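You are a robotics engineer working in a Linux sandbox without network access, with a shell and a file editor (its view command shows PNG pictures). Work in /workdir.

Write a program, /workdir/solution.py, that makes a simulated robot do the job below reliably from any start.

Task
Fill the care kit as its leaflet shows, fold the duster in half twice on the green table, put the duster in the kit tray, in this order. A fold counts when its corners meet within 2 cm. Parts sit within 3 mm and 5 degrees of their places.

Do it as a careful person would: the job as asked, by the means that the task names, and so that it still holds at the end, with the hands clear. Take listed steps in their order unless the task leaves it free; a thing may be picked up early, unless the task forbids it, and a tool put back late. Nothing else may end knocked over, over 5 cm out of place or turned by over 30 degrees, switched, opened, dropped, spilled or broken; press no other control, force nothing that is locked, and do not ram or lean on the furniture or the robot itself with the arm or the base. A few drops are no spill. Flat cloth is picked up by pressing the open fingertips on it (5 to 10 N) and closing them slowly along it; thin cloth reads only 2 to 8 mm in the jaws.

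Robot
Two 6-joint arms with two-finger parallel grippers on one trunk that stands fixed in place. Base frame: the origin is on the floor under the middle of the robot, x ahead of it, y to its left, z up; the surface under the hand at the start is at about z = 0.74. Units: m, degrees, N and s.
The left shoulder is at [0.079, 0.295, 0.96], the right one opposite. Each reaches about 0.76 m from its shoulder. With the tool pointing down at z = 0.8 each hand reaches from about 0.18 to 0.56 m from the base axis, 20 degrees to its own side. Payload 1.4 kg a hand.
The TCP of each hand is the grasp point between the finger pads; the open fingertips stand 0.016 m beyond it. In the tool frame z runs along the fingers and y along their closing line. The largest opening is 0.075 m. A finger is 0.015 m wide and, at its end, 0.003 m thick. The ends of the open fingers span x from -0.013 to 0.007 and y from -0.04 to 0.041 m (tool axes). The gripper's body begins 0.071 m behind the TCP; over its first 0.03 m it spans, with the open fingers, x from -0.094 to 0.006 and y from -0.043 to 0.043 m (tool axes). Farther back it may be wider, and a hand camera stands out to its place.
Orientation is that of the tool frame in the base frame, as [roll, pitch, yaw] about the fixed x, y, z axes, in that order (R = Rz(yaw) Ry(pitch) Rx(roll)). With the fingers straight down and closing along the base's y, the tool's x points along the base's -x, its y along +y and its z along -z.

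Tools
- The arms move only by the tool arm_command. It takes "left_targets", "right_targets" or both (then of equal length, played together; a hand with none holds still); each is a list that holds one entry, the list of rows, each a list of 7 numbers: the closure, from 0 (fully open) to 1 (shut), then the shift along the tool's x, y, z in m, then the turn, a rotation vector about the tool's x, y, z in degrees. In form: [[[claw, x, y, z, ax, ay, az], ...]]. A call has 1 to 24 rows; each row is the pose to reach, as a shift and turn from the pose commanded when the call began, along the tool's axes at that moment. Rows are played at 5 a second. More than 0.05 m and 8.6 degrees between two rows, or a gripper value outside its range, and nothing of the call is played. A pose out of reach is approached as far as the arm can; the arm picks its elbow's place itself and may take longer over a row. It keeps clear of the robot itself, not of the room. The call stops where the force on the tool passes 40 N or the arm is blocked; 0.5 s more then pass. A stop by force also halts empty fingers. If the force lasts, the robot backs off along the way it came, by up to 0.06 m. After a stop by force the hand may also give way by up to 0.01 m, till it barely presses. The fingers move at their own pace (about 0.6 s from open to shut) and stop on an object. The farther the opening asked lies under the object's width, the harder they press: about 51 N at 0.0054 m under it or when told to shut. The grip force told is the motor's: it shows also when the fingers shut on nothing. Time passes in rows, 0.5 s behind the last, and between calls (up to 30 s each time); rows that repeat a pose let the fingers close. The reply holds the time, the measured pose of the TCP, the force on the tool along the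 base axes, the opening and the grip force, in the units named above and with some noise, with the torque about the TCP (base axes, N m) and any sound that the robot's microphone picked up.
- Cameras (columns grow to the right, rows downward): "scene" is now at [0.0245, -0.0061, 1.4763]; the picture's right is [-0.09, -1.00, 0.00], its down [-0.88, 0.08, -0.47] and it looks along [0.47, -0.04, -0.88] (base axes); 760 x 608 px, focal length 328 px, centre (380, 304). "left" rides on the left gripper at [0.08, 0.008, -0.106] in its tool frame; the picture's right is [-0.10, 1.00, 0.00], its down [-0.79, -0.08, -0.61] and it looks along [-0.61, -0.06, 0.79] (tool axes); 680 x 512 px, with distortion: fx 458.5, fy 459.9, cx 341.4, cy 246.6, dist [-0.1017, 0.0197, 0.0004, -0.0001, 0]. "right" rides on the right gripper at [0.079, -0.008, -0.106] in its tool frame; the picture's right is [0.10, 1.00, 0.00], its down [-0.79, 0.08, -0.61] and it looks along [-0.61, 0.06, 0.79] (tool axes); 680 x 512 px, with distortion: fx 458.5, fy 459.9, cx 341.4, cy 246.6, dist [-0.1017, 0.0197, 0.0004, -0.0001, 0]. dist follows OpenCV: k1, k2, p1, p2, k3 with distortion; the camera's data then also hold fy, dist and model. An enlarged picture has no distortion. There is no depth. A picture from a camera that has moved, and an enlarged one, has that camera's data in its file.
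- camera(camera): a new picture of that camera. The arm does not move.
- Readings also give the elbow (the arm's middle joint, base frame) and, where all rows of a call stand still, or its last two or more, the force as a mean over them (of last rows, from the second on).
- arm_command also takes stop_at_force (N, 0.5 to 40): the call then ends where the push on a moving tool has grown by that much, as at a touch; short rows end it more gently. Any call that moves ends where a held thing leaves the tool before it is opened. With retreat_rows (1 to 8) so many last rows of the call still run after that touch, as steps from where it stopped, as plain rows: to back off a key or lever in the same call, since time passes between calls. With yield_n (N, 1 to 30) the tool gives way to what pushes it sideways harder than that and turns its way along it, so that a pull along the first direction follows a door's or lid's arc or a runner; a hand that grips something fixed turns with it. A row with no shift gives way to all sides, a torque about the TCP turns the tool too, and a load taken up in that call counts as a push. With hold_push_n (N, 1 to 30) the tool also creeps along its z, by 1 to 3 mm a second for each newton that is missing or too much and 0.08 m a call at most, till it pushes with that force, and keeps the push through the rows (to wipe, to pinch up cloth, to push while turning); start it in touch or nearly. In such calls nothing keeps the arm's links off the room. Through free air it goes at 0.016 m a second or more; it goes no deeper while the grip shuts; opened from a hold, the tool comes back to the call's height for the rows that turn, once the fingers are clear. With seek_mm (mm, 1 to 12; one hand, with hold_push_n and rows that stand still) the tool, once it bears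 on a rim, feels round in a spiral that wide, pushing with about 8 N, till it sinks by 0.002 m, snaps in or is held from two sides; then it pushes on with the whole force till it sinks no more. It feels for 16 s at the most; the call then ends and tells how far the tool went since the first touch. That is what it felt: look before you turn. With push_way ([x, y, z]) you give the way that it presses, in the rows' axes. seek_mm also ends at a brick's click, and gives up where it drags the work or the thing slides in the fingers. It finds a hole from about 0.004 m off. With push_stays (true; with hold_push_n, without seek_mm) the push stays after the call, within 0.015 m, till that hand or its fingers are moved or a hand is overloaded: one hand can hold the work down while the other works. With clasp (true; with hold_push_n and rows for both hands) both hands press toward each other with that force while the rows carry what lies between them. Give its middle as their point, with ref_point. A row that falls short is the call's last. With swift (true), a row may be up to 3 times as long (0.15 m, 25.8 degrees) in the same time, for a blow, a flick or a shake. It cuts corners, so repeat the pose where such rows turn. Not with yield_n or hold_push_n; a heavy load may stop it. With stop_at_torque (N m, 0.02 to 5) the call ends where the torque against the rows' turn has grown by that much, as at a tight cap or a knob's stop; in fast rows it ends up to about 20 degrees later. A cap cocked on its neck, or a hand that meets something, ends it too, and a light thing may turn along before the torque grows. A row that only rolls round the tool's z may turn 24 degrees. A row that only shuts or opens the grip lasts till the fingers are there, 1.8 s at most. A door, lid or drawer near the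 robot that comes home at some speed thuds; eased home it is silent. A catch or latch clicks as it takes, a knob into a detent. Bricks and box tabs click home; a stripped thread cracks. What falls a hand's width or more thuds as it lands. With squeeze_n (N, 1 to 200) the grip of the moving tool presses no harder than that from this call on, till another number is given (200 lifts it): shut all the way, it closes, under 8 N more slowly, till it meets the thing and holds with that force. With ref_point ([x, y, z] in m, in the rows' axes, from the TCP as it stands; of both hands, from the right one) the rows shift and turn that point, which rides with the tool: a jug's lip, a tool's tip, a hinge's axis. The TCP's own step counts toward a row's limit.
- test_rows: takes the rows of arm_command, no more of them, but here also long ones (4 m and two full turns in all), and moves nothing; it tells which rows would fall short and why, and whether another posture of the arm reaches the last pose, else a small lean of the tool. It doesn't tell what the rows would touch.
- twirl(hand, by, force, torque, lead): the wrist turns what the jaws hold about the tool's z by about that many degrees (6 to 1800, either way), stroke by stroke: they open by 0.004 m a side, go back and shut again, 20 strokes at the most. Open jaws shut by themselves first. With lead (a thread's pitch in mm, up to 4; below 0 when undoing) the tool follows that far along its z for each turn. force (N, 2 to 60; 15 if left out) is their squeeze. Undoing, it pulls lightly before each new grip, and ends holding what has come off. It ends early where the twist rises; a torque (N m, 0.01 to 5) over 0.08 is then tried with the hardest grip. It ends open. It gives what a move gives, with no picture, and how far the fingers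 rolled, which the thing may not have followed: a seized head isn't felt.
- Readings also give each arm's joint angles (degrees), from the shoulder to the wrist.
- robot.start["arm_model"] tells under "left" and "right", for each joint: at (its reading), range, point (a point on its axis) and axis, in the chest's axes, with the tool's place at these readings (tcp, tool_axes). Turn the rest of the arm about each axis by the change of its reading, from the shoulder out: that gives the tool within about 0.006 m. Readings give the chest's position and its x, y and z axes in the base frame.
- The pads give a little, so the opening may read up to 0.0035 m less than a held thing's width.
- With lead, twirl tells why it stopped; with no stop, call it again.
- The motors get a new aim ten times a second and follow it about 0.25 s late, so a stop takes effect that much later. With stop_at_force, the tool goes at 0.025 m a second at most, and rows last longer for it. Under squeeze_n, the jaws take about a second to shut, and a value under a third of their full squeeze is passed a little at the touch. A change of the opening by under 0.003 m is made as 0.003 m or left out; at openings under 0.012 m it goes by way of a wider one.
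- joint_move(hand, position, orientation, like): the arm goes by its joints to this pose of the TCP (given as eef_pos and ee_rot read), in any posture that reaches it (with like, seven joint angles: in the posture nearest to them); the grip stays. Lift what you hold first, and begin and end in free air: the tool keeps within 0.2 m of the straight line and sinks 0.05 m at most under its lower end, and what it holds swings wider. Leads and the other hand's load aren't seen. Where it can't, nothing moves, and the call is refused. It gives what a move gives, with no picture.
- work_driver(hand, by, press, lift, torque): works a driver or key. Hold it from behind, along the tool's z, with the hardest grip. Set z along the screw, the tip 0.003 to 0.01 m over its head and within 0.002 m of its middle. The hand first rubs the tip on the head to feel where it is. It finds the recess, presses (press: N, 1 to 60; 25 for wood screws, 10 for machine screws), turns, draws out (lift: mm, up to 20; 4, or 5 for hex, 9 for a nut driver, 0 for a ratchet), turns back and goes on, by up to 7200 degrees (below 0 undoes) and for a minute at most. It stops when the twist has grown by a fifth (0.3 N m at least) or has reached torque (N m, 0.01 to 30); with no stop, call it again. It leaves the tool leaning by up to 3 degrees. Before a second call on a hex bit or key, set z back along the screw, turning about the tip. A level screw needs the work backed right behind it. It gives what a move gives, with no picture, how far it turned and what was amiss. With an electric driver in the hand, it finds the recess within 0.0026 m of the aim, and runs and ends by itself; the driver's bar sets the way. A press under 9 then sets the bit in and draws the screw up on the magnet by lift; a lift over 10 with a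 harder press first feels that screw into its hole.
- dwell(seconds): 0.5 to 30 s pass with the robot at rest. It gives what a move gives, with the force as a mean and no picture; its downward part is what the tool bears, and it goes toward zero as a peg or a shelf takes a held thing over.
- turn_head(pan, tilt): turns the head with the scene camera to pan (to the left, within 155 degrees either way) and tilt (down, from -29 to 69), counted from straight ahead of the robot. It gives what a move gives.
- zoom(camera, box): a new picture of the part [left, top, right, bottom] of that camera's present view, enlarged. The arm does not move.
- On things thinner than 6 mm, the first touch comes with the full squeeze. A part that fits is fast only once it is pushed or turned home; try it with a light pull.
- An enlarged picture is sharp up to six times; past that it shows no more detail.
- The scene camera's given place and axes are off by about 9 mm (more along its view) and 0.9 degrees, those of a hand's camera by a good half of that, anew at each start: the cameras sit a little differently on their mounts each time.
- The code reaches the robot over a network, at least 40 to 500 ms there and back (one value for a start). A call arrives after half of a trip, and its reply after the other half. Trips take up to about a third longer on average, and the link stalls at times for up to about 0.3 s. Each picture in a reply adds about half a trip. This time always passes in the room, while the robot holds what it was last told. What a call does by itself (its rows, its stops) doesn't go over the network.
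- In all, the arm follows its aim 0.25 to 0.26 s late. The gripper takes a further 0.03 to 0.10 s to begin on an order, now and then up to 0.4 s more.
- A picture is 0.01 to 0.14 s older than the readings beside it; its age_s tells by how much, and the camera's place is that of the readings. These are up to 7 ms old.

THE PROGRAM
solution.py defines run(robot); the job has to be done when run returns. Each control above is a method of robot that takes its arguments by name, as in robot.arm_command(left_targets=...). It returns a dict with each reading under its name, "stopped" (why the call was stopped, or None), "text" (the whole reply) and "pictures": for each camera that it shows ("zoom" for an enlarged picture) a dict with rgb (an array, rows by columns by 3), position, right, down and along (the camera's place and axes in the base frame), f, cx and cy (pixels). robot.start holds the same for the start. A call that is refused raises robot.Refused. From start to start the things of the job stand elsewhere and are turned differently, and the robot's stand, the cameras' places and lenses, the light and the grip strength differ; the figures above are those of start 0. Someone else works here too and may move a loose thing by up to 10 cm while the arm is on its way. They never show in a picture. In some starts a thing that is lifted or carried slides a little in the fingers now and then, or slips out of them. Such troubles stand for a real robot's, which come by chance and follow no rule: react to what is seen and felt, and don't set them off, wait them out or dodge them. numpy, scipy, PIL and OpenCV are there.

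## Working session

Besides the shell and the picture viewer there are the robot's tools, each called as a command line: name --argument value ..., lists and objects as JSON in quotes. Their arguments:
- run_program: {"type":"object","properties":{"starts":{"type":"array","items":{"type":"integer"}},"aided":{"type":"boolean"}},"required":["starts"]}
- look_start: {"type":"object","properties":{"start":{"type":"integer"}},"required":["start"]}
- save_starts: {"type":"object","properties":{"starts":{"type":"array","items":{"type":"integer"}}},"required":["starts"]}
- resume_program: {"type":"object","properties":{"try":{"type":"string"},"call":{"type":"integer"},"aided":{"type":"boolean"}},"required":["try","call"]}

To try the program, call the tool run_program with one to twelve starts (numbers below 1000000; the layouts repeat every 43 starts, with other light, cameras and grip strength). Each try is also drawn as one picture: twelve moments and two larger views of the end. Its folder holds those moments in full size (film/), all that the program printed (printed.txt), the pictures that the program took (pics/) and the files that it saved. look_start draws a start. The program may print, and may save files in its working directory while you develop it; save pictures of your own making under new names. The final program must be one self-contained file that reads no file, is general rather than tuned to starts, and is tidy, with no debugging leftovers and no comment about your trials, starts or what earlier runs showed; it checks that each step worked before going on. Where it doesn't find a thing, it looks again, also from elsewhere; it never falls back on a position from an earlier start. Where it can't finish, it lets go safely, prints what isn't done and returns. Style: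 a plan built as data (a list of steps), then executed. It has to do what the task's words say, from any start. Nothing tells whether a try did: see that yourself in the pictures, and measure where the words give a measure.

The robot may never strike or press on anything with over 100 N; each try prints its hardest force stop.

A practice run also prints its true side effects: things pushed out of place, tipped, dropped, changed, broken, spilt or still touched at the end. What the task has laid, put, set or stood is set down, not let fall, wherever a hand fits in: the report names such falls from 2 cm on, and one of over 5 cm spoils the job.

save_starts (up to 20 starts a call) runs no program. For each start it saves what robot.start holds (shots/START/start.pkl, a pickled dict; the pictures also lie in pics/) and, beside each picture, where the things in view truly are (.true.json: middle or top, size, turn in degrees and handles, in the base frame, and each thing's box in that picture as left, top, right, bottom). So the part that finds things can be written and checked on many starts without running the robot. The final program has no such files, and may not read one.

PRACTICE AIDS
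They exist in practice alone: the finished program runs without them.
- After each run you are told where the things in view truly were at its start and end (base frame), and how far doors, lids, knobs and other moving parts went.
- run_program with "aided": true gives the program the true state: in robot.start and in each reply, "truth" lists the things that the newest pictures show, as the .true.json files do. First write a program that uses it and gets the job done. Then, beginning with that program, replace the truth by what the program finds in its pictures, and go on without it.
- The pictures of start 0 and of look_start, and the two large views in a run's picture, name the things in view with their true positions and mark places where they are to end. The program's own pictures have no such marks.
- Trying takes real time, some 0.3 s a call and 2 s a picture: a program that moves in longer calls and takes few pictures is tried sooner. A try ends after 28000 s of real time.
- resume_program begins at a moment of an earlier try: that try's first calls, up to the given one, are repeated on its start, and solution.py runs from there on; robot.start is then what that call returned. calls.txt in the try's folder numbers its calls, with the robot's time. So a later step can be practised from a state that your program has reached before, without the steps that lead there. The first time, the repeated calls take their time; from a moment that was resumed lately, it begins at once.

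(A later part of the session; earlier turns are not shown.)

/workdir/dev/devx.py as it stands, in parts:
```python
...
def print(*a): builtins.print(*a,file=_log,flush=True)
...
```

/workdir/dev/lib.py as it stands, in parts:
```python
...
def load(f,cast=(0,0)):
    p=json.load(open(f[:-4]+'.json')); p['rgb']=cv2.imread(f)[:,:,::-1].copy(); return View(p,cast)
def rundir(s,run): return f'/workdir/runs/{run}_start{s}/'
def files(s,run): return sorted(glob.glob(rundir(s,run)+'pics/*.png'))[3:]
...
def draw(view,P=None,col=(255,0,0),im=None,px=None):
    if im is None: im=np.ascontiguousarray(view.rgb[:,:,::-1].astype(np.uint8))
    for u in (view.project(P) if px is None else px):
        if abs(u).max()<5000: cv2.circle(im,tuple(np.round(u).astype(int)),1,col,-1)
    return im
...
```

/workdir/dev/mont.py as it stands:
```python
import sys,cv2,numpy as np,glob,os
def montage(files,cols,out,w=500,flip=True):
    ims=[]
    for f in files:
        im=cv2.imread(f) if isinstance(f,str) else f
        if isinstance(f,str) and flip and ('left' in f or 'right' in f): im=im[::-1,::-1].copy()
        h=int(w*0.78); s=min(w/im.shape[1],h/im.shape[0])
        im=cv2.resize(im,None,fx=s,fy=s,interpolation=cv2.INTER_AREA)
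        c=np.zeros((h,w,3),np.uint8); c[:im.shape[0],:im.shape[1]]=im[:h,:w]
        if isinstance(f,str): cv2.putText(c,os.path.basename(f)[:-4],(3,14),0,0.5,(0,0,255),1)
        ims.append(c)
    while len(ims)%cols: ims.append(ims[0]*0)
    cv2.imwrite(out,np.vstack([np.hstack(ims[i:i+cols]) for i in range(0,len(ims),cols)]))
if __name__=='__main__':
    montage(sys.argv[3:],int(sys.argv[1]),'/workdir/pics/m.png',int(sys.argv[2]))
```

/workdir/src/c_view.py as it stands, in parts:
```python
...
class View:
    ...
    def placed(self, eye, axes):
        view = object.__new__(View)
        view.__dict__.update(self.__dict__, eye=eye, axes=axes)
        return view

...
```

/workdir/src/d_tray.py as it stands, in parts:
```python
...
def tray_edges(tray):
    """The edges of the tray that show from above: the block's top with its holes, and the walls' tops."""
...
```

```bash
cd /workdir && cat src/e_arm.py src/g_cell.py
```

```text
# ---------------------------------------------------------------- the arms

WIDEST = 0.075
WRIST = np.array([-0.044, 0.0, -0.1663])
UPPER_ARM, FOREARM, WRIST_LINK, SHOULDER_OUT = 0.264, 0.2522, 0.074, 0.02
FINGERTIP = np.array([0.003, 0.0, 0.016])
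TIP_CORNERS = np.array([[0.005, -0.0392, 0.016], [0.005, 0.0392, 0.016]])
# A finger's sections from its tip back: z, thickness, and x of its two edges.
FINGER = np.array([[0.016, 0.0035, -0.004, 0.006], [0.011, 0.0045, -0.011, 0.006],
                   [-0.010, 0.0085, -0.030, 0.006], [-0.054, 0.025, -0.074, 0.006], [-0.071, 0.027, -0.094, 0.006]])

# What the readings leave out, and how large each part of it may be.
JOINTS, SAG, BASE_SHIFT, BASE_TURN, LINKS, MOUNT = (slice(a, b) for a, b in
                                                    ((0, 6), (6, 9), (9, 12), (12, 15), (15, 18), (18, 24)))
BIAS_SPREAD = np.r_[0.012, 0.025, 0.025, 0.045, 0.035, 0.035, 0.035, 0.06, 0.1,
                    0.014, 0.01, 0.005, 0.007, 0.014, 0.007, [0.002] * 3, [0.004] * 3, [0.007] * 3]
DRIFT = np.diag(np.r_[BIAS_SPREAD[:MOUNT.start] * 0.025, np.zeros(6)] ** 2)
PLAY = np.diag(np.r_[[0.0006] * 3, [0.002] * 3] ** 2)


def finger_points(opening, side):
    """Points all over one finger, in the tool frame."""
    z = np.r_[np.arange(0.016, -0.02, -0.004), np.arange(-0.02, -0.072, -0.0085)]
    thick, back, front = (np.interp(-z, -FINGER[:, 0], column) for column in FINGER.T[1:])
    return np.vstack([np.c_[back + (front - back) * a, side * (opening / 2 + thick * b), z]
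                      for a in np.linspace(0, 1, 6) for b in (0, 1)])


def box_points(low, high, pitch=0.012):
    return np.stack(np.meshgrid(*(np.linspace(a, b, 2 + int((b - a) / pitch)) for a, b in zip(low, high))), -1).reshape(-1, 3)


HAND = np.vstack([box_points((-0.094, -0.05, -0.101), (0.006, 0.05, -0.071), 0.015),
                  box_points((0.068, -0.028, -0.137), (0.108, 0.028, -0.097), 0.01),
                  box_points((0.0, -0.02, -0.16), (0.07, 0.02, -0.11), 0.02),
                  box_points((-0.075, -0.035, -0.2), (-0.01, 0.035, -0.1), 0.02)])


class Arm:
    """One arm. Its readings are some degrees off, so it learns their bias from what its camera sees."""

    def __init__(self, name, start):
        self.name, self.side = name, 1 if name == "left" else -1
        self.base = np.array([0.06, 0.3 * self.side, 0.96])
        self.bias, self.doubt = np.zeros(len(BIAS_SPREAD)), np.diag(BIAS_SPREAD ** 2)
        self.opening = WIDEST
        self.update(start)

    def update(self, reply):
        angles = reply[self.name + "_ee_rot"]
        self.reading = Pose(np.array(reply[self.name + "_eef_pos"], float),
                            Rotation.from_euler("xyz", angles, degrees=True).as_matrix())
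        self.width, self.squeeze = reply[self.name + "_gripper_width"], reply[self.name + "_grasp_force"]
        self.force = np.array(reply[self.name + "_ft_force"], float)

    def skeleton(self, reading):
        """Shoulder, elbow, the two wrist joints, and the axis that the arm bends about."""
        wrist = reading.outward(WRIST)
        ahead = unit(flat(wrist - self.base))
        across = np.cross(UP, ahead)
        pitch = wrist - WRIST_LINK * unit(reading.axes[:, 2] - across * (reading.axes[:, 2] @ across))
        shoulder = self.base + SHOULDER_OUT * ahead
        span, line = norm(pitch - shoulder), unit(pitch - shoulder)
        along = (span ** 2 + UPPER_ARM ** 2 - FOREARM ** 2) / (2 * span)
        elbow = shoulder + line * along + np.cross(line, across) * np.sqrt(max(UPPER_ARM ** 2 - along ** 2, 0.0))
        return shoulder, elbow, pitch, wrist, across

    def true(self, reading, bias=None):
        """Where the tool is when it reads so."""
        bias = self.bias if bias is None else bias
        *chain, across = self.skeleton(reading)
        links = unit(np.diff(chain, axis=0))
        axes = UP, across, across, across, np.cross(across, links[2]), reading.axes[:, 2]
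        weight = reading.outward([-0.03, 0.0, -0.11])
        turns = bias[JOINTS].copy()
        turns[1:4] += bias[SAG] * ((weight - chain[:3]) @ np.cross(across, UP))
        pose = reading.shifted(bias[LINKS] @ links)
        for point, axis, turn in reversed(list(zip([self.base, *chain, chain[3]], axes, turns))):
            pose = pose.turned_about(point, turned(axis * turn))
        return pose.turned_about(self.base, turned(bias[BASE_TURN])).shifted(bias[BASE_SHIFT])

    def aim(self, pose):
        """What the tool has to read to be at a pose."""
        reading = pose
        for _ in range(3):
            got = self.true(reading)
            reading = Pose(reading.at + pose.at - got.at, pose.axes @ got.axes.T @ reading.axes)
        return reading

    @property
    def pose(self):
        return self.true(self.reading)

    def leeway(self, pose):
        """How far a pose is inside the arm's limits, a degree of a joint counting as 2 mm. Below 0 it is outside."""
        reading = self.aim(pose)
        shoulder, elbow, pitch, wrist, across = self.skeleton(reading)
        link, forearm, span = unit(wrist - pitch), unit(pitch - elbow), norm(pitch - shoulder)
        bend = np.degrees(np.arctan2(np.cross(forearm, link) @ across, forearm @ link))
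        roll = np.degrees(np.arccos(np.clip(reading.axes[:, 0] @ np.cross(across, link), -1, 1)))
        return min(UPPER_ARM + FOREARM - span, span - 0.13, norm(flat(wrist - self.base)) - 0.09,
                   0.002 * (88 - abs(bend - 13.8)), 0.002 * (118 - roll))

    def reaches(self, pose, spare=0.01):
        return self.leeway(pose) > spare

    def drawn_in(self, pose):
        """The pose, moved toward the arm's base as far as its reach requires."""
        inward = unit(flat(self.base - pose.at))
        nearer = (pose.shifted(inward * way) for way in np.arange(0, 0.2, 0.004))
        return next((p for p in nearer if self.reaches(p)), pose)

    def heading_to(self, point):
        return bearing(point - self.base)

    def camera(self, view, bias):
        """Where the camera was that took a picture at the present reading."""
        tool = self.true(self.reading, bias)
        axes = tool.axes @ turned(bias[MOUNT][3:]) @ self.reading.axes.T @ view.axes
        return Pose(tool.outward(self.reading.inward(view.eye) + bias[MOUNT][:3]), axes)

    def free_of_hand(self, view):
        """1 where the picture shows the room, 0 where it may show the hand itself."""
        free, pose = np.ones(view.size[::-1], np.float32), self.pose
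        shapes = [finger_points(self.width, side) for side in (-1, 1)]
        for shape in shapes + [box_points((-0.09, -0.068, -0.085), (0.008, 0.068, -0.062))]:
            free = masked(view, free, pose.outward(shape), 3 * view.pixels_per_mm(pose.at))
        return free

    def learn_tips(self, view, pixels):
        """Takes in where the corners of the open fingertips appear in a picture."""
        def residuals(bias):
            corners = self.true(self.reading, bias).outward(TIP_CORNERS)
            return (view.placed(*self.camera(view, bias)).project(corners) - pixels).ravel()

        for scale in (40.0, 8.0):
            bias = solve(residuals, self.bias, self.bias, self.doubt, scale, 8)[0]
        self.bias, self.doubt = solve(residuals, bias, self.bias, self.doubt, 1.5)

    def learn(self, view, fit):
        """Takes in a picture of known things. Returns it in its true place, and the tool's pose by it, or None.

        `fit` gets the picture where it should be and the covariance of that; it returns a nudge and its covariance.
        """
        expected = self.camera(view, self.bias)
        self.doubt = self.doubt + DRIFT
        tool = self.pose #D
        slope = slopes(lambda bias: expected.gap(self.camera(view, bias)), self.bias, np.eye(len(self.bias)) * 0.01) / 0.01
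        prior = slope @ self.doubt @ slope.T + PLAY
        found = fit(view.placed(*expected), prior)
        if found is None or found[0] @ np.linalg.solve(prior, found[0]) > 100:
            print('   learn', self.name, 'FAILED', found is not None and mm(found[0])) #D
            return view.placed(*expected), None
        gain = self.doubt @ slope.T @ np.linalg.inv(prior)
        self.bias = self.bias + gain @ found[0]
        self.doubt = self.doubt - gain @ (prior - found[1]) @ gain.T
        seen, expected = view.placed(*expected).nudged(found[0]), self.camera(view, self.bias)
        print('   learn', self.name, mm(self.pose.at - tool.at), mm(Pose(seen.eye, seen.axes).carrying(expected.own(self.pose)).at - self.pose.at)) #D
        return seen, Pose(seen.eye, seen.axes).carrying(expected.own(self.pose))


# ---------------------------------------------------------------- moving and looking

ROWS_A_CALL = 24
TRAVEL_Z = 0.88


def row_count(start, end, step, degrees):
    gap = start.gap(end)
    return int(max(norm(gap[:3]) / step, np.degrees(norm(gap[3:])) / degrees)) + 1


class Trouble(Exception):
    """Something that the job needs has not worked."""


class Body:
    """The robot's controls, in true poses."""

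    def __init__(self, robot):
        self.robot = robot
        self.left, self.right = self.arms = Arm("left", robot.start), Arm("right", robot.start)
        self.stopped = None

    def call(self, control, **arguments):
        reply = getattr(self.robot, control)(**arguments)
        for arm in self.arms:
            arm.update(reply)
        self.stopped = reply["stopped"]
        return reply["text"]

    def picture(self, camera, box=None):
        if box is None:
            return self.robot.camera(camera=camera)["pictures"][camera]
        return self.robot.zoom(camera=camera, box=[int(v) for v in box])["pictures"]["zoom"]

    def play(self, rows, limp=False, **options):
        """Plays, for each arm, rows of (reading, opening). Returns whether they ran to their end.

        A limp load may seem to leave the jaws while it shifts in them; then the rows go on.
        """
        while any(rows.values()):
            limits = (0.1, 18) if options.get("swift") else (0.045, 8)
            lead_in = max(row_count(arm.reading, steps[0][0], *limits) for arm, steps in rows.items())
            targets = {}
            for arm, steps in rows.items():
                steps[:1] = [(arm.reading.toward(steps[0][0], (i + 1) / lead_in), steps[0][1]) for i in range(lead_in)]
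                gaps = [(arm.reading.gap(reading), opening) for reading, opening in steps[:ROWS_A_CALL]]
                targets[arm.name + "_targets"] = [[[float(1 - opening / WIDEST), *gap[:3].tolist(), *np.degrees(gap[3:]).tolist()]
                                                   for gap, opening in gaps]]
            last = re.search(r"stopped in row (\d+)", self.call("arm_command", **targets, **options))
            played = max(int(last[1]), 1) if last else ROWS_A_CALL
            for arm, steps in rows.items():
                arm.opening = steps[:played][-1][1]
                del steps[:played]
            if self.stopped and not (limp and "left the tool" in self.stopped):
                return False
        return True

    def rows_through(self, paths, step, degrees=6.5, before=None):
        """Rows that take each arm through its poses in straight lines, the arms in step with each other."""
        rows = before or {arm: [] for arm in paths}
        for poses in zip(*paths.values()):
            legs = {arm: (rows[arm][-1][0] if rows[arm] else arm.reading, arm.aim(pose)) for arm, pose in zip(paths, poses)}
            count = max(row_count(a, b, step, degrees) for a, b in legs.values())
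            for arm, (a, b) in legs.items():
                rows[arm] += [(a.toward(b, (i + 1) / count), arm.opening) for i in range(count)]
        return rows

    def move(self, paths, step=0.03, **options):
        return self.play(self.rows_through(paths, step), **options)

    def settle(self, poses, within=0.001, tries=3):
        """Corrects what the soft joints have left of a move. Small turns are let be, as they would unsettle the place."""
        for _ in range(tries):
            off = {}
            for arm, pose in poses.items():
                gap = arm.pose.gap(pose)
                if norm(gap[3:]) > 0.02:
                    off[arm] = [pose]
                elif norm(gap[:3]) > within:
                    off[arm] = [arm.pose._replace(at=pose.at)]
            if not off or not self.move(off, step=0.01):
                return

    def grip(self, arms, opening, rows=1, **options):
        steps = {arm: [(arm.reading, w) for w in np.linspace(arm.opening, opening, rows + 1)[1:]] for arm in arms}
        return self.play(steps, **options)

    def travel(self, arm, pose, height=TRAVEL_Z):
        """Goes up, over everything on the table, and down to a pose. The wrist never rolls round by its back."""
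        start, end = arm.pose.raised_to(height), pose.raised_to(height)
        ring = min(0.25, *(norm(flat(p.at - arm.base)) for p in (start, end)))
        swings = [arm.heading_to(p.at) for p in (start, end)]
        rolls = [(bearing(np.cross(p.axes[:, 1], UP)) - swing + 180) % 360 - 180 for p, swing in zip((start, end), swings)]
        upright = [Pose(p.at, about_z(-swing - roll) @ p.axes) for p, swing, roll in zip((start, end), swings, rolls)]
        path = []
        for share in np.linspace(0, 1, 5):
            at, axes = upright[0].toward(upright[1], share)
            at = at + unit(flat(at - arm.base)) * max(0.0, ring - norm(flat(at - arm.base)))
            path.append(arm.drawn_in(Pose(at, about_z(arm.heading_to(at) + np.interp(share, (0, 1), rolls)) @ axes)))
        rows = self.rows_through({arm: path[:1] * 2}, 0.04)
        rows = self.rows_through({arm: path[1:] + path[-1:]}, 0.08, 15, rows)
        if not self.play(self.rows_through({arm: [pose]}, 0.03, before=rows), swift=True):
            raise Trouble(f"the {arm.name} arm was stopped on its way: {self.stopped}")

    def park(self, arm):
        """Takes an arm aside, out of the head's view of the table."""
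        pose = Pose(arm.base + (0.07, 0.26 * arm.side, 0.02), attitude(75 * arm.side, 0))
        if norm(arm.pose.at - pose.at) > 0.05:
            self.travel(arm, pose)


def leaning(arm, tool_point, at, turn=0.0, least=0, most=56):
    """The least leaning pose within reach that brings a point of the tool to a place, or None."""
    for lean in range(least, most + 1, 2):
        pose = placing(tool_point, at, attitude(arm.heading_to(at) + turn, lean))
        if arm.reaches(pose):
            return pose
    return None


# ---------------------------------------------------------------- the workplace

HEAD_TILT = 54
# Where each hand looks at the duster from: ahead and outward of its middle, height, turn and lean.
SIGHTS = ((-0.10, 0.04, 0.97, 0, 0), (-0.03, 0.0, 0.93, 35, 10), (-0.14, 0.10, 0.89, 0, 28), (0.03, 0.10, 0.90, -30, 20),
          (0.08, 0.03, 0.88, 0, 30), (-0.06, -0.10, 0.88, 0, 14), (-0.10, 0.02, 0.88, -35, 4))


class Cell(Body):
    """The robot with what it knows of its table."""

    def __init__(self, robot):
        super().__init__(robot)
        self.head = self.table = self.rim = self.tray = self.leaflet = None
        self.parts, self.seated, self.loads = {}, set(), {}
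        self.mount, self.casts = np.zeros(6), {}

    def from_head(self, at=None, half_width=0.28):
        """A picture from the head, whole or enlarged about a point."""
        box = None
        if at is not None:
            half = np.array([1.0, 0.8]) * half_width * 1000 * self.head.pixels_per_mm(at)
            middle = np.clip(self.head.project(at), half, self.head.size - half)
            box = np.r_[middle - half, middle + half]
        return View(self.picture("scene", box), self.casts["scene"]).nudged(self.mount)

    def from_hand(self, arm, box=None):
        """A picture from a hand at rest, in the place that its readings give."""
        self.call("dwell", seconds=0.5)
        picture = self.picture(arm.name, box)
        if self.casts.get(arm.name) is None and box is None:
            self.casts[arm.name] = colour_cast(View(picture))
        return View(picture, self.casts.get(arm.name))

    def survey_table(self):
        for arm in self.arms:
            self.park(arm)
        for pan, tilt in ((0, HEAD_TILT), (0, HEAD_TILT + 8), (10, HEAD_TILT), (-10, HEAD_TILT)):
            self.call("turn_head", pan=pan, tilt=tilt)
            picture = self.picture("scene")
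            self.casts["scene"] = colour_cast(View(picture))
            self.head, self.mount = View(picture, self.casts["scene"]), np.zeros(6)
            place = find_rectangle(self.head, greenness(self.head), TABLE_SIZE, TABLE_Z, 20)
            if place is None:
                continue
            close = [self.from_head(at_height(place, TABLE_Z) + (x, y, 0)) for x in (-0.16, 0.16) for y in (0.25, -0.25)]
            self.table, self.mount, matching = fit_table(self.head, close, place)
            if matching > 120:
                self.head = self.head.nudged(self.mount)
                return
        raise Trouble("the green table was not found")

    def survey_duster(self):
        rim = duster_rim(self.from_head())
        if rim is None:
            raise Trouble("the duster was not found")
        self.rim = duster_rim(self.from_head(rim[0].mean(0), 0.27))

    def unhidden(self, view, free=None, but=None):
        """The mask without the pixels that known parts cover."""
        free = np.ones(view.size[::-1], np.float32) if free is None else free
        for part, at in self.parts.items():
            if part is not but and (at - view.eye) @ view.axes[:, 2] > 0.05:
                free = masked(view, free, part_points(part, standing(at)), 2)
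        return free

    def survey_tray(self):
        """Finds the tray and which parts sit in their holes."""
        for box_half in (0.55, None):
            wide = self.from_head(at_height(self.table, TABLE_Z) if box_half else None, box_half)
            rough = find_rectangle(wide, (1 - greenness(wide)) * (1 - yellowness(wide)), TRAY_SIZE, BLOCK_TOP, 44)
            if rough is None:
                continue
            view = self.from_head(at_height(rough, BLOCK_TOP) + (0.02, 0, 0), 0.2)
            self.parts.update({part: hole_floor(rough, part) for part in self.seated})
            self.tray = fit_tray(view, rough, self.unhidden(view))
            if self.tray is not None:
                self.leaflet = leaflet_end(wide, self.table)
                self.parts.update({part: hole_floor(self.tray, part) for part in self.seated})
                return view
        raise Trouble("the kit tray was not found")

    def sits_in_hole(self, view, part):
        hole = hole_floor(self.tray, part)
        at = find_part(view, sunk(part), spots_round(hole, 0.014, 0.014, 0.001), self.unhidden(view, but=part))
        print('   sits', part.name, at is not None and mm(at - hole)) #D
        return at is not None and norm(at - hole) < 0.004

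    def search_parts(self, view, free=None):
        """Adds the parts that are not known yet and show in a picture."""
        spots = spots_round(at_height(self.table, TABLE_Z), *TABLE_SIZE / 2)
        in_tray = level_pose(self.tray).inward(spots)
        on_tray = (np.abs(in_tray[:, :2]) < TRAY_SIZE / 2).all(1)
        spots[on_tray, 2] = np.where(in_tray[on_tray, 0] > BLOCK_FRONT, BLOCK_TOP, TRAY_FLOOR)
        spots = spots[(spots[:, 1] > self.leaflet) | (spots[:, 0] < self.table[0] + 0.09)]
        for part in PARTS:
            if part not in self.parts:
                apart = np.all([norm((spots - at)[:, :2]) > other.drums[0][0] + part.drums[0][0] - 0.004
                                for other, at in self.parts.items()] + [spots[:, 0] > 0], 0)
                at = find_part(view, part, spots[apart], self.unhidden(view, free))
                if at is not None:
                    self.parts[part] = at

    def survey_kit(self, wanted):
        """Finds tray, duster and parts anew; for a wanted part that doesn't show, looks again from elsewhere."""
        for arm in self.arms:
            self.park(arm)
        self.parts = {}
        view = self.survey_tray()
        if wanted is None or self.sits_in_hole(view, wanted):
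            self.seated.add(wanted)
            self.parts[wanted] = hole_floor(self.tray, wanted)
            return
        self.survey_duster()
        middle = at_height(self.table, TABLE_Z)
        self.search_parts(self.from_head(middle + (-0.05, 0.22, 0), 0.37))
        for x, y in ((-0.18, 0.28), (0.1, 0.28), (-0.15, -0.2)):
            if wanted not in self.parts:
                self.search_parts(self.from_head(middle + (x, y, 0), 0.26))
        for arm, x, y in ((self.left, -0.2, 0.3), (self.left, 0.0, 0.3), (self.left, -0.2, 0.05), (self.right, -0.2, -0.2)):
            if wanted not in self.parts:
                self.travel(arm, arm.drawn_in(Pose(middle + (x - 0.08, y, 0.23), attitude(0, 0))))
                view = self.sight(arm)[0]
                self.search_parts(view, arm.free_of_hand(view))
                self.park(arm)
        if wanted not in self.parts:
            raise Trouble(f"the {wanted.name} was not found standing on the table")

    def landmarks(self, eye):
        points, tangents = table_edges(self.table)
        open_side = (points[:, 0] < self.table[0]) | (points[:, 1] > self.table[1] + 0.2)
        edges = [self.rim, (points[open_side], tangents[open_side])]
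        return joined(edges if self.tray is None else edges + [tray_edges(self.tray)])

    def sight(self, arm, edges=None, carried=None):
        """A picture from a hand in its true place, and the tool's pose by the known edges in it, or None."""
        def fit(view, prior):
            free = self.unhidden(view, arm.free_of_hand(view))
            if carried is not None:
                free = masked(view, free, carried, 6)
            return fit_edges(view, prior, edges or self.landmarks(view.eye), free)

        seen = arm.learn(self.from_hand(arm), fit)
        keep(self, arm, *seen) #D
        return seen

    def find_fingertips(self, arm):
        middle = self.rim[0].mean(0)
        for height, back in ((0.88, 0.08), (0.91, 0.1), (0.86, 0.04)):
            self.travel(arm, leaning(arm, np.zeros(3), at_height(middle - back * unit(flat(middle - arm.base)), height)))
            view = self.from_hand(arm, (150, 66, 530, 352))
            pixels = fingertip_pixels(view, view.project(arm.reading.outward(TIP_CORNERS)))
            if pixels is not None:
                return arm.learn_tips(view, pixels)
        raise Trouble(f"the {arm.name} fingertips could not be made out")

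    def calibrate(self, arm):
        self.grip([arm], WIDEST)
        self.find_fingertips(arm)
        middle, seen = flat(self.rim[0].mean(0)), 0
        for ahead, outward, height, turn, lean in SIGHTS:
            pose = leaning(arm, np.zeros(3), middle + (ahead, outward * arm.side, height), turn * arm.side, lean)
            if pose is not None:
                self.travel(arm, pose)
                seen += self.sight(arm)[1] is not None
        self.park(arm)
        if seen < 4:
            raise Trouble(f"the {arm.name} hand's camera did not recognise the table")
```

```bash
cd /workdir && cat src/h_kit.py dev/ka.py mk.sh; cat dev/devx.py
```

```text
# ---------------------------------------------------------------- filling the kit

STAND_FRONT, STAND_TOP = 0.165, 0.84
PAD = np.array([-0.004, 0.0, 0.002])
SQUEEZE = 25

Grasp = namedtuple("Grasp", "turn lean tips")


def fingers(opening):
    return np.vstack([finger_points(opening, side) for side in (-1, 1)])


def clearance(cell, points, but=None):
    """How far points keep from the robot's stand, the leaflet, the tray's walls and the parts."""
    x, y, z = points.T
    gaps = [np.maximum(x - STAND_FRONT, z - STAND_TOP),
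            np.maximum(cell.table[0] + 0.08 + (z - TABLE_Z) / 4 - x, y - cell.leaflet - 0.005),
            gap_to_box(level_pose(cell.tray).inward(points), (*-TRAY_SIZE / 2, 0.0), (BLOCK_FRONT + WALL, TRAY_SIZE[1] / 2, WALL_TOP))]
    for part, at in cell.parts.items():
        if part is not but:
            tops = [low for _, low, _ in part.drums[1:]] + [part.drums[-1][2]]
            gaps += [gap_to_drum(points - at, radius, top) for (radius, _, _), top in zip(part.drums, tops)]
    return min(gap.min() for gap in gaps)


def grasp_pose(arm, foot, grasp):
    """The tool's pose for a part that stands with its foot at a place."""
    pose = placing(PAD, foot, attitude(arm.heading_to(foot) + grasp.turn, grasp.lean))
    return pose.shifted(UP * (foot[2] + grasp.tips - pose.outward(fingers(0.0))[:, 2].min()))


def best_grasp(cell, arm, part, foot, opening, grasps):
    """The grasp that leaves the most room for the hand and its arm, and of equal ones the plainest."""
    def worth(grasp):
        pose = grasp_pose(arm, foot, grasp)
        room = min(arm.leeway(pose) - 0.006, pose.outward(HAND)[:, 2].min() - TABLE_Z, 0.012)
        if room > 0:
            room = min(room, clearance(cell, pose.outward(shape), part))
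        return room - 0.00003 * (abs(grasp.lean - 10) + abs(grasp.turn)) - 0.0003 * part.tips.index(grasp.tips)

    shape = np.vstack([HAND, fingers(opening)])
    grasp = max(grasps, key=worth)
    print('  grasp', arm.name, part.name, grasp, mm(worth(grasp))) #D
    if worth(grasp) < -0.003:
        raise Trouble(f"the {arm.name} hand has no room at the {part.name}")
    return grasp


def any_grasp(part, least_lean=0):
    return [Grasp(turn, lean, tips) for turn in range(-70, 71, 10) for lean in range(least_lean, 60, 3) for tips in part.tips]


def opening_for(part, play):
    return min(WIDEST, 2 * (part.drums[0][0] + play))


def clear_rise(cell, start, end, shape, but=None, least=0.015):
    """By how much a straight way has to be raised for a shape that rides with the tool to pass everything."""
    points = np.vstack([start.toward(end, share).outward(shape) for share in np.linspace(0, 1, 2 + int(norm(end.at - start.at) / 0.015))])
    return next((rise for rise in np.arange(least, 0.14, 0.005) if clearance(cell, points + UP * rise, but) > 0.01), 0.14)


def go(cell, arm, poses, step=0.03, **options):
    if not cell.move({arm: poses}, step, **options):
        raise Trouble(f"the {arm.name} hand was stopped: {cell.stopped}")


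def confirm_part(cell, arm, part):
    """Measures with a hand's camera where a part stands."""
    view = cell.sight(arm)[0]
    free = cell.unhidden(view, arm.free_of_hand(view), part)
    at = find_part(view, part, spots_round(cell.parts[part], 0.012, 0.012, 0.001), free)
    if at is None:
        raise Trouble(f"the {part.name} is no longer where it was")
    print('  confirm', mm(at - cell.parts[part]), truth_of(cell, part, at)) #D
    cell.parts[part] = at


def holds(arm, part):
    return -0.006 < arm.width - 2 * part.drums[0][0] < 0.003


def pick_up(cell, arm, part, grasps):
    """Takes a part from where it stands. Returns the load: part, grasp, and the part's pose in the tool frame."""
    opening = opening_for(part, 0.011)
    grasp = best_grasp(cell, arm, part, cell.parts[part], opening, grasps)
    pose = grasp_pose(arm, cell.parts[part], grasp)
    cell.grip([arm], WIDEST)
    cell.travel(arm, pose.shifted(-pose.axes[:, 2] * 0.12).raised_to(TRAVEL_Z))
    confirm_part(cell, arm, part)
    pose = grasp_pose(arm, cell.parts[part], grasp)
    back = pose.shifted(flat(-pose.axes[:, 2]) * 0.035)
    rise = UP * clear_rise(cell, back, pose, np.vstack([HAND, fingers(WIDEST)]), least=0.03)
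    go(cell, arm, [back.raised_to(arm.pose.at[2]), back.shifted(rise)])
    confirm_part(cell, arm, part)
    pose, arm.opening = grasp_pose(arm, cell.parts[part], grasp), opening
    go(cell, arm, [pose.shifted(rise)] * 2, 0.02)
    go(cell, arm, [pose.shifted(UP * 0.008)], 0.012)
    cell.settle({arm: pose}, 0.0015, 2)
    cell.grip([arm], 0.0, squeeze_n=SQUEEZE)
    print('  gripped', mm(arm.pose.at - pose.at), mm(arm.width), arm.squeeze, cell.stopped) #D
    if not holds(arm, part):
        raise Trouble(f"the {part.name} is not in the {arm.name} hand")
    held = arm.pose.own(Pose(cell.parts.pop(part), about_z(bearing(np.cross(pose.axes[:, 1], UP)))))
    cell.loads[arm] = SimpleNamespace(part=part, grasp=grasp, held=held._replace(at=held.at * (1, 0, 1)))
    return cell.loads[arm]


def carry(cell, arm, load, end):
    """Lifts a held part just enough and brings it over a pose."""
    start = arm.pose
    rise = UP * clear_rise(cell, start, end, np.vstack([HAND, fingers(arm.width), part_points(load.part, load.held)]))
    go(cell, arm, [start.shifted(rise)], 0.012)
    go(cell, arm, [arm.drawn_in(start.toward(end, share).shifted(rise)) for share in (0.33, 0.67)] + [end.shifted(rise)], 0.025)
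    print('  carried', mm(rise[2]), mm(arm.width)) #D


def measure_hold(cell, arm, load, edges=None):
    """Looks how a part lies in the hand. Returns how far its foot is from where the readings put it, or None."""
    def moved(x):
        return load.held.shifted(load.held.axes @ x[:3]).turned_about(PAD, turned(load.held.axes @ np.r_[x[3:], 0.0]))

    def model(x):
        return outline(load.part, (seen or arm.pose).carrying(moved(x)), view.eye)

    def worth(x):
        pixels, normals = view.normals(*model(x))
        return edge_worth(view, view.smooth, pixels[None], normals, 3.0, free).mean() - 4 * abs(x[2]) - abs(x[4]) / 4

    view, seen = cell.sight(arm, edges, part_points(load.part, arm.pose.carrying(load.held)))
    free = arm.free_of_hand(view)
    x = max((np.array([0.0, aside, slid, 0.0, swung]) for aside in (-0.001, 0.0, 0.001)
             for slid in np.arange(-0.016, 0.0061, 0.001) for swung in np.arange(-4, 5) * 0.07), key=worth)
    print('  rough', mm(x[:3]), np.degrees(x[4]).round(), round(worth(x), 2)) #D
    x, share = fit_model(view, model, x * (1, 0, 1, 1, 1), [0.0015, 0.001, 0.002, 0.006, 0.02], (7, 5, 3), free)
    print('  hold', mm(x[:3]), np.degrees(x[3:]).round(1), round(share, 2)) #D
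    if share > 0.55:
        load.held = moved(x)
    print('  foot', truth_of(cell, load.part, (seen or arm.pose).outward(load.held.at))) #D
    return seen and seen.outward(load.held.at) - arm.pose.outward(load.held.at)


def bring_foot(cell, arm, load, foot, **options):
    """Brings a held part's foot to a place, and rights the part if it leans."""
    pose = arm.pose
    lean = np.cross(pose.axes @ load.held.axes[:, 2], UP)
    axes = turned(lean) @ pose.axes if norm(lean) > 0.03 else pose.axes
    return cell.move({arm: [placing(load.held.at, foot, axes)]}, options.pop("step", 0.01), **options)


def let_go_of(cell, arm, load, play):
    cell.parts[load.part] = arm.pose.outward(load.held.at)
    cell.loads.pop(arm)
    cell.grip([arm], opening_for(load.part, play), squeeze_n=200)
    start = arm.pose
    go(cell, arm, [start.shifted(UP * clear_rise(cell, start, start, np.vstack([HAND, fingers(WIDEST)]), least=0.04))], 0.012)


def stand_on_duster(cell, arm, load):
    """Stands a held part on the duster, where both hands reach it."""
    grasp, rim = load.grasp._replace(turn=0), cell.rim[0]
    spots = sorted(spots_round(at_height(rim.mean(0), DUSTER_Z), 0.13, 0.13, 0.01), key=lambda at: norm(at[:2] - (0.38, 0.0)))
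    spot = next((at for at in spots if cv2.pointPolygonTest(rim[:, :2].astype(np.float32), tuple(at[:2]), True) > 0.05
                 and clearance(cell, at[None]) > 0.07 and arm.reaches(grasp_pose(arm, at, grasp), 0.015)), None)
    if spot is None:
        raise Trouble("there is no free spot on the duster to stand a part on")
    carry(cell, arm, load, grasp_pose(arm, spot, grasp))
    measure_hold(cell, arm, load)
    bring_foot(cell, arm, load, spot + UP * 0.007)
    bring_foot(cell, arm, load, spot - UP * 0.002, step=0.003, stop_at_force=6)
    print('  stood', mm(arm.pose.outward(load.held.at) - spot), cell.stopped) #D
    let_go_of(cell, arm, load, 0.008)
    cell.parts[load.part][2] = DUSTER_Z


def insert(cell, part):
    """The right hand takes a part and sets it into its hole."""
    arm, rim = cell.right, hole_floor(cell.tray, part) + UP * HOLE_DEPTH
    least = next((lean for lean in range(0, 45, 3)
                  if arm.reaches(grasp_pose(arm, cell.parts[part], Grasp(0, lean, part.tips[0])), 0.015)), 45)
    grasp = best_grasp(cell, arm, part, rim - UP * HOLE_DEPTH, opening_for(part, 0.003), any_grasp(part, least))
    load = pick_up(cell, arm, part, [grasp._replace(turn=turn) for turn in range(-70, 71, 10)])
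    carry(cell, arm, load, grasp_pose(arm, rim, grasp))
    bring_foot(cell, arm, load, rim + UP * 0.017, stop_at_force=8)
    slack = None
    for above in (0.008, 0.0035):
        found = measure_hold(cell, arm, load, tray_edges(cell.tray))
        slack = slack if found is None else found
        if slack is None:
            raise Trouble("the kit tray is no longer where it was")
        bring_foot(cell, arm, load, rim - slack + UP * above)
    rim = rim + WRONG #D
    for above in (0.0025, 0.002, 0.0015):
        print('  over', mm(arm.pose.outward(load.held.at) + slack - rim)) #D
        if norm(flat(arm.pose.outward(load.held.at) + slack - rim)) > 0.0006:
            bring_foot(cell, arm, load, rim - slack + UP * above)
    bring_foot(cell, arm, load, rim - slack - UP * HOLE_DEPTH, step=0.003, stop_at_force=6)
    print('  down', mm(arm.pose.outward(load.held.at) + slack - rim), arm.force, cell.stopped) #D
    if (rim - slack - arm.pose.outward(load.held.at))[2] < HOLE_DEPTH / 2:
        cell.grip([arm], 0.0, 3, hold_push_n=4, seek_mm=6, push_way=(arm.reading.axes.T @ -UP).tolist())
        print('  seek', mm(arm.pose.outward(load.held.at) + slack - rim), arm.force, cell.stopped) #D
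    if (rim - slack - arm.pose.outward(load.held.at))[2] < HOLE_DEPTH / 2:
        raise Trouble(f"the {part.name} did not go into its hole")
    let_go_of(cell, arm, load, 0.003)


def seat_part(cell, part):
    """Looks where a part is and moves it on, until it is seen in its hole."""
    for _ in range(5):
        cell.survey_kit(part)
        if part in cell.seated:
            return
        try:
            if not cell.right.reaches(grasp_pose(cell.right, cell.parts[part], Grasp(0, 20, part.tips[0])), 0.015):
                stand_on_duster(cell, cell.left, pick_up(cell, cell.left, part, any_grasp(part)))
                cell.park(cell.left)
            insert(cell, part)
        except Trouble as trouble:
            print(f"Trying again: {trouble}.")
            empty_hands(cell)
    raise Trouble(f"the {part.name} is not in its hole")


def empty_hands(cell):
    """Stands what a hand still holds on the duster, and raises both hands."""
    for arm in cell.arms:
        load = cell.loads.get(arm)
        if load and holds(arm, load.part):
            stand_on_duster(cell, arm, load)
        cell.loads.pop(arm, None)
        cell.grip([arm], min(WIDEST, arm.width + 0.008), squeeze_n=200, limp=True)
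        cell.move({arm: [arm.pose.raised_to(TRAVEL_Z)]}, 0.015, limp=True)

def truth_of(c,part,at):
    T=[t for t in c.robot.truth if t['name']==part.name.replace('dark ','').replace('light ','')]
    if not T: return None
    t=min(T,key=lambda t:norm((to_map(c,t['centre'])-at)[:2])); p=to_map(c,t['centre']); p[2]=t['foot_top_z'][0]
    return 'err',mm(at-p),t['tilt']
def ready(robot):
    s=layout(robot); path=f'/workdir/dev/cal/{s}.pkl'
    if os.path.exists(path) and not FRESH:
        c=restore(robot,path); c.left.opening=c.right.opening=WIDEST; c.park(c.left); c.park(c.right); c.call('turn_head',pan=0,tilt=HEAD_TILT)
    else:
        c=setup(robot); dump(c,path[:-4])
    c.x0=c.table[0]-.308; return c,s
import os
FRESH=False
def experiment(robot):
    global WRONG
    c,s=ready(robot); WRONG=np.array({30:(.003,0,0),33:(0,.003,0)}.get(s,(0,0,0)))
    for part in PARTS:
        print('PART',part.name,robot.n,robot.pics); open('tags.txt','a').write(f"{part.name.split()[0]} {robot.pics}\n"); seat_part(c,part)

KEEP=[]
def keep(c,a,view,seen):
    KEEP.append(dict(pic=c.robot.pics,arm=a.name,eye=view.eye,axes=view.axes,tool=tuple(seen or a.pose),ok=seen is not None,width=a.width,tray=c.tray,parts={p.name:v for p,v in c.parts.items()},load=c.loads.get(a) and (c.loads[a].part.name,tuple(c.loads[a].held))))
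    pickle.dump(KEEP,open('keep.pkl','wb'))
#!/bin/sh
cd /workdir; cat src/*.py dev/devx.py "$@" > solution.py; python3 -m py_compile solution.py

import pickle, time
np.set_printoptions(precision=3,suppress=True,linewidth=170)
LAY={0: [0.423, 0.032, 0.535, -0.02], 1: [0.499, -0.004, 0.585, -0.07], 2: [0.413, 0.119, 0.535, 0.08], 3: [0.499, 0.02, 0.585, -0.02], 4: [0.439, 0.134, 0.535, 0.08], 5: [0.474, 0.029, 0.585, -0.02], 6: [0.479, 0.073, 0.585, 0.03], 7: [0.445, -0.034, 0.535, -0.07], 8: [0.434, 0.024, 0.535, -0.02], 9: [0.51, 0.149, 0.585, 0.08], 10: [0.489, 0.084, 0.585, 0.03], 11: [0.488, -0.079, 0.585, -0.12], 12: [0.475, -0.006, 0.585, -0.07], 13: [0.467, 0.133, 0.585, 0.08], 14: [0.537, 0.109, 0.635, 0.03], 15: [0.488, 0.064, 0.585, 0.03], 16: [0.4, 0.08, 0.485, 0.03], 17: [0.524, 0.063, 0.635, 0.03], 18: [0.504, 0.03, 0.585, -0.02], 19: [0.426, -0.011, 0.535, -0.07], 20: [0.42, 0.011, 0.535, -0.02], 21: [0.408, 0.133, 0.535, 0.08], 22: [0.378, 0.077, 0.485, 0.03], 23: [0.506, -0.032, 0.585, -0.07], 24: [0.457, 0.019, 0.585, -0.02], 25: [0.465, 0.018, 0.585, -0.02], 26: [0.427, -0.013, 0.535, -0.07], 27: [0.459, -0.087, 0.585, -0.12], 28: [0.435, 0.049, 0.535, -0.02], 29: [0.549, 0.019, 0.635, -0.02], 30: [0.452, 0.068, 0.535, 0.03], 31: [0.47, -0.03, 0.585, -0.07], 32: [0.539, 0.084, 0.635, 0.03], 33: [0.536, -0.031, 0.635, -0.07], 34: [0.5, 0.069, 0.585, 0.03], 35: [0.533, 0.014, 0.635, -0.02], 36: [0.497, 0.062, 0.585, 0.03], 37: [0.484, 0.116, 0.585, 0.03], 38: [0.487, 0.066, 0.585, 0.03], 39: [0.503, 0.123, 0.585, 0.08], 40: [0.422, -0.031, 0.535, -0.07], 41: [0.469, 0.074, 0.585, 0.03], 42: [0.528, 0.115, 0.635, 0.08]}
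def layout(robot):
    T=robot.start['truth']; k=[t for t in T if t['name']=='duster'][0]['centre'][:2]+[t for t in T if t['name']=='green table'][0]['top'][:2]
    return min(LAY,key=lambda s:norm(np.subtract(LAY[s],k)))
def to_map(c,P):
    t=c.true_table; return (np.array(P,float)-[t[0],t[1],0])@about_z(np.degrees(c.table[2])).T+[c.table[0],c.table[1],0]
def setup(robot,arms=(0,1)):
    c=Cell(robot); c.true_table=[t for t in robot.start['truth'] if t['name']=='green table'][0]['top']
    c.survey_table(); c.survey_duster()
    for i in arms: c.calibrate(c.arms[i])
    return c
def shot(c,at,w=0.25):
    half=np.array([1,.8])*w*1000*c.head.pixels_per_mm(at); m=c.head.project(at)
    return c.robot.zoom(camera='scene',box=[int(v) for v in np.r_[m-half,m+half]])['truth']
def cloth(c,tag,at=None,w=.25):
    T=shot(c,c.rim[0].mean(0) if at is None else at,w); t=[t for t in T if t['name']=='duster'][0]; C=to_map(c,t['own_corners'])
    open('tags.txt','a').write(f"{tag.replace(' ','_')} {c.robot.pics}\n")
    print(tag,(C*1e3-[0,0,740]).round().astype(int).tolist(),'top',t['top_z'],'open',t['lies_open']); return C
def mm(v): return (np.asarray(v)*1e3).round(1).tolist()
import builtins, traceback
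_log=open('log.txt','w')
def print(*a): builtins.print(*a,file=_log,flush=True)
class Proxy:
    def __init__(s,r): s.r=r; s.start=r.start; s.Refused=r.Refused; s.f=open('replies.txt','w'); s.n=0; s.pics=0
    def __getattr__(s,name):
        def call(**k):
            r=getattr(s.r,name)(**k); s.n+=1; s.pics+=name in('camera','zoom')
            if name in('camera','zoom'): s.truth=r.get('truth',[])
            s.f.write(f"#{s.n} {name} { {a:(len(b[0]) if 'targets' in a else b) for a,b in k.items()} }\n")
            if name not in('camera','zoom'): s.f.write(r['text']+'\n')
            s.f.flush(); return r
        return call
def run(robot):
    t0=time.time()
    try: experiment(Proxy(robot))
    except Exception: print(traceback.format_exc()[-600:])
    print('real',round(time.time()-t0))
def dump(c,name):
    c.call('dwell',seconds=.5); print('DUMP',name,c.robot.n)
    slim=lambda v:{k:x for k,x in v.__dict__.items() if k not in('rgb','smooth','tones')}
    pickle.dump(dict(arms=[(a.bias,a.doubt,a.opening) for a in c.arms],head=slim(c.head),rest={k:v for k,v in c.__dict__.items() if k not in('robot','left','right','arms','head')}),open(name+'.pkl','wb'))
def restore(robot,path):
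    S=pickle.load(open(path,'rb')); c=Cell(robot); c.__dict__.update(S['rest']); c.head=object.__new__(View); c.head.__dict__.update(S['head'])
    for a,(b,d,o) in zip(c.arms,S['arms']): a.bias,a.doubt,a.opening=b,d,o
    return c
def next_job():
    import json; Q=json.load(open('/workdir/dev/queue.json')); json.dump(Q[1:],open('/workdir/dev/queue.json','w')); print('JOB',Q[0]); return Q[0]
def cached(robot,s,run='033',name='fold2'):
    c=restore(robot,f'/workdir/runs/{run}_start{s}/{name}.pkl'); c.left.opening=c.right.opening=WIDEST
    c.park(c.left); c.park(c.right); c.call('turn_head',pan=0,tilt=HEAD_TILT); return c
```

```bash
cd /workdir && cat dev/rep.py dev/lib.py dev/pick.py v.sh; for s in 14; do grep -v '^   match\|^   find' runs/062_start$s/log.txt | tail -70 | cut -c1-200; done
```

```text
exec(open('/workdir/dev/lib.py').read())
import ast
def mm(v): return (np.asarray(v)*1e3).round(1).tolist()
def entries(s,run):
    d=rundir(s,run); F=files(s,run); last=None
    for blk in re.split(r'^#\d+ ',open(d+'replies.txt').read(),flags=re.M)[1:]:
        name=blk.split()[0]
        if name in('camera','zoom'):
            if not F: return
            yield re.search(r"'camera': '(\w+)'",blk)[1],F.pop(0),last
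        else:
            last={k:ast.literal_eval(v) for k,v in re.findall(r'^((?:left|right)_(?:eef_pos|ee_rot|ft_force|gripper_width|grasp_force)): (.*)$',blk,flags=re.M)}
def offline_cell(s,last):
    S=pickle.load(open(f'/workdir/dev/cal/{s}.pkl','rb')); c=Cell(type('R',(),dict(start=last))); c.__dict__.update(S['rest']); c.head=object.__new__(View); c.head.__dict__.update(S['head'])
    for a,(b,d,o) in zip(c.arms,S['arms']): a.bias,a.doubt,a.opening=b,d,o
    return c
import glob, json, pickle, sys, os, time
for f in sorted(glob.glob('/workdir/src/*.py')): exec(compile(open(f).read(),f,'exec'))
np.set_printoptions(precision=4,suppress=True,linewidth=170)
sys.path.insert(0,'/workdir/dev')
from mont import montage
def load(f,cast=(0,0)):
    p=json.load(open(f[:-4]+'.json')); p['rgb']=cv2.imread(f)[:,:,::-1].copy(); return View(p,cast)
def rundir(s,run): return f'/workdir/runs/{run}_start{s}/'
def files(s,run): return sorted(glob.glob(rundir(s,run)+'pics/*.png'))[3:]
def truth0(s):
    return json.load(open(f'/workdir/shots/{s%43}/pics/000_scene.true.json'))['things']
def draw(view,P=None,col=(255,0,0),im=None,px=None):
    if im is None: im=np.ascontiguousarray(view.rgb[:,:,::-1].astype(np.uint8))
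    for u in (view.project(P) if px is None else px):
        if abs(u).max()<5000: cv2.circle(im,tuple(np.round(u).astype(int)),1,col,-1)
    return im
SURV=[(s,'010') for s in [1,2,5,11,13,16,20,27,31,36,39,42]]+[(s,'011') for s in [3,7,14,22,25,37]]

def scene_views(s,run,n=5):
    F=files(s,run)[:n]; cast=colour_cast(load(F[0])); return [load(f,cast) for f in F]
def gray(m): return cv2.cvtColor((m*255).astype(np.uint8),8)
import sys,re,os
# pick.py RUN "starts" tags...  -> montage of the head zooms logged with these tags (+N: Nth picture after)
run,starts=sys.argv[1],sys.argv[2].split(); out=[]
for s in starts:
    d=f'/workdir/runs/{run}_start{s}'; idx=dict(l.split()[:2] for l in open(d+'/tags.txt')) if os.path.exists(d+'/tags.txt') else {}
    P=sorted(f for f in os.listdir(d+'/pics') if f.endswith('.png'))
    for t in sys.argv[4:]:
        m=re.match(r'(.*?)([+-]\d+)?$',t); n=idx.get(m[1])
        if n is None: out.append(f'{d}/pics/000_scene.png'); continue
        k=int(n)+2; out.append(f'{d}/pics/'+P[min(len(P)-1,k+int(m[2] or 0))])
os.system(f'python3 /workdir/dev/mont.py {len(sys.argv)-4} {sys.argv[3]} '+' '.join(out))
#!/bin/sh
# v.sh run from-pattern drop-pattern
for d in /workdir/runs/$1_start*; do echo "== ${d##*start}"; sed -n "/$2/,\$p" $d/log.txt | grep -v "^real\|^DUMP${3:+\\|$3}" | cut -c1-200; grep -h "out of reach\|stopped in" $d/replies.txt | grep -v "left the tool" | cut -c1-130 | head -3; done; date
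   learn right [0.2, -0.2, -0.1] [0.2, -0.1, -0.1]
  rough [0.0, 0.0, -1.0] 0.0 0.48
  hold [-0.5, 0.0, -0.0] [0.1 0.5] 0.99
  foot ('err', [2.3, 1.1, -0.8], 0)
  stood [0.7, 0.7, -1.1] None
   sits light filler stick False
  grasp right light filler stick Grasp(turn=-60, lean=39, tips=0.037) 3.4
  grasp right light filler stick Grasp(turn=0, lean=39, tips=0.037) 10.8
   learn right [-0.3, 0.1, 0.2] [-0.3, 0.1, 0.2]
  confirm [0.1, 0.3, 0.0] ('err', [1.2, 0.0, -1.0], 0)
   learn right [0.3, -0.2, -0.1] [0.3, -0.3, -0.1]
  confirm [0.3, 0.4, 0.0] ('err', [1.6, 0.4, -1.0], 0)
  gripped [-0.2, -0.1, -1.1] 18.0 21.4 None
  carried 50.0 18.0
   learn right FAILED False
  rough [0.0, 0.0, 0.0] 0.0 0.34
  hold [0.7, 0.4, -0.3] [ 0.3 -1. ] 0.82
  foot ('err', [2.5, 0.5, 0.5], 1)
Trying again: the kit tray is no longer where it was.
  carried 20.0 17.8
   learn right [0.2, -0.1, -0.1] [0.2, -0.1, -0.1]
  rough [0.0, 0.0, -1.0] 0.0 0.5
  hold [-0.8, -0.3, -0.2] [0.1 0.1] 1.0
  foot ('err', [1.7, 1.2, -0.9], 0)
  stood [-0.1, 0.1, -1.5] None
   sits light filler stick False
  grasp right light filler stick Grasp(turn=-60, lean=39, tips=0.037) 3.4
  grasp right light filler stick Grasp(turn=0, lean=39, tips=0.037) 10.8
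   learn right [-0.2, -0.0, 0.3] [-0.2, -0.0, 0.3]
  confirm [0.2, 0.2, 0.0] ('err', [1.6, 0.8, -1.0], 0)
   learn right [0.2, -0.2, -0.0] [0.2, -0.2, -0.0]
  confirm [0.4, 0.5, 0.0] ('err', [2.0, 1.3, -1.0], 0)
  gripped [0.5, -0.1, -0.9] 17.8 22.3 None
  carried 50.0 17.8
   learn right FAILED False
  rough [0.0, 1.0, 1.0] 0.0 0.3
  hold [1.1, 0.5, 0.4] [ 0.3 -1. ] 0.92
  foot ('err', [3.1, -2.0, 0.4], 1)
Trying again: the kit tray is no longer where it was.
  carried 20.0 17.8
   learn right [-0.2, 0.3, -0.2] [-0.1, 0.3, -0.1]
  rough [0.0, 0.0, -1.0] 0.0 0.49
  hold [-0.7, -0.5, -0.3] [0.1 0.5] 0.99
  foot ('err', [2.2, 1.1, -0.8], 1)
  stood [1.3, 1.5, -1.2] None
   sits light filler stick False
  grasp right light filler stick Grasp(turn=-60, lean=39, tips=0.037) 3.4
  grasp right light filler stick Grasp(turn=0, lean=39, tips=0.037) 10.8
   learn right [-0.5, 0.2, -0.0] [-0.5, 0.4, -0.0]
  confirm [0.2, 0.3, 0.0] ('err', [1.2, 0.9, -1.0], 0)
   learn right [0.1, -0.1, -0.1] [0.1, -0.2, -0.1]
  confirm [0.2, 0.1, 0.0] ('err', [1.4, 1.0, -1.0], 0)
  gripped [0.3, 1.3, -0.4] 17.8 21.5 None
  carried 50.0 17.8
   learn right FAILED False
  rough [0.0, 1.0, 0.0] 0.0 0.34
  hold [0.8, 0.5, 0.0] [ 0.2 -0.4] 0.85
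  foot ('err', [4.5, 0.1, 1.0], 1)
Trying again: the kit tray is no longer where it was.
line 1170, in stand_on_duster
    carry(cell, arm, load, grasp_pose(arm, spot, grasp))
    ~~~~~^^^^^^^^^^^^^^^^^^^^^^^^^^^^^^^^^^^^^^^^^^^^^^^
  File "solution.py", line 1116, in carry
    go(cell, arm, [start.shifted(rise)], 0.012)
    ~~^^^^^^^^^^^^^^^^^^^^^^^^^^^^^^^^^^^^^^^^^
  File "solution.py", line 1068, in go
    raise Trouble(f"the {arm.name} hand was stopped: {cell.stopped}")
<run_path>.Trouble: the right hand was stopped: stopped in row 2 (right hand): the force on the tool passed its limit at 40 N (the readings are from after the stop); the commanded pose is now the meas

real 670
```

```bash
cd /workdir && cat > dev/t50.py <<'E'
exec(open('/workdir/dev/rep.py').read())
run=sys.argv[1]; out=[]
for s in map(int,sys.argv[2].split()):
    K=pickle.load(open(rundir(s,run)+'keep.pkl','rb')); F=files(s,run)
    bad=[k for k in K if not k['ok'] and k['load'] and k['arm']=='right']
    for k in bad[:1]+bad[-1:]:
        v=load(F[k['pic']-1]).placed(k['eye'],k['axes'])
        im=draw(v,tray_edges(k['tray'])[0]); print(s,k['pic'],k['load'][0])
        f=f'pics/q{len(out)}.png'; cv2.imwrite(f,im); out.append(f)
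os.system('python3 dev/mont.py 3 640 '+' '.join(out))
E
python3 dev/t50.py 062 "14 33 30"; grep -n -A14 "stopped in" runs/062_start14/replies.txt | grep -v "left_\|joint\|elbow" | tail -30 | cut -c1-250
```

```text
14 67 light filler stick
14 103 light filler stick
33 39 buffing brush
33 112 light filler stick
30 87 light filler stick
30 105 light filler stick
--
5057:stopped in row 5 (right hand): the force on the tool changed by as much as was asked; the commanded pose now lies on the row's line, as far along as the tool got
5058-#295 dwell {'seconds': 0.5}
5059-t: 410.4
5069-right_eef_pos: [0.639, -0.3306, 0.8373]
5070-right_ee_rot: [175.6, 40.5, 114.0]
5071-right_ft_force: [-1.5, -0.4, -1.2]
--
5637:stopped in row 2 (right hand): the force on the tool changed by as much as was asked; the commanded pose now lies on the row's line, as far along as the tool got
5638-#329 dwell {'seconds': 0.5}
5639-t: 455.8
5649-right_eef_pos: [0.6423, -0.3307, 0.8584]
5650-right_ee_rot: [174.8, 40.5, 113.2]
5651-right_ft_force: [-5.4, -0.3, -0.5]
--
6217:stopped in row 3 (right hand): the force on the tool changed by as much as was asked; the commanded pose now lies on the row's line, as far along as the tool got
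6218-#363 dwell {'seconds': 0.5}
6219-t: 501.4
6229-right_eef_pos: [0.6412, -0.3295, 0.8544]
6230-right_ee_rot: [175.6, 40.6, 113.6]
6231-right_ft_force: [-3.5, -0.2, -0.3]
--
6797:stopped in row 2 (right hand): the force on the tool changed by as much as was asked; the commanded pose now lies on the row's line, as far along as the tool got
6798-#397 dwell {'seconds': 0.5}
6799-t: 546.5
6809-right_eef_pos: [0.6401, -0.3294, 0.8549]
6810-right_ee_rot: [176.9, 40.2, 114.7]
6811-right_ft_force: [-6.4, -0.9, 0.3]
--
6893:stopped in row 2 (right hand): the force on the tool passed its limit at 40 N (the readings are from after the stop); the commanded pose is now the measured one
```

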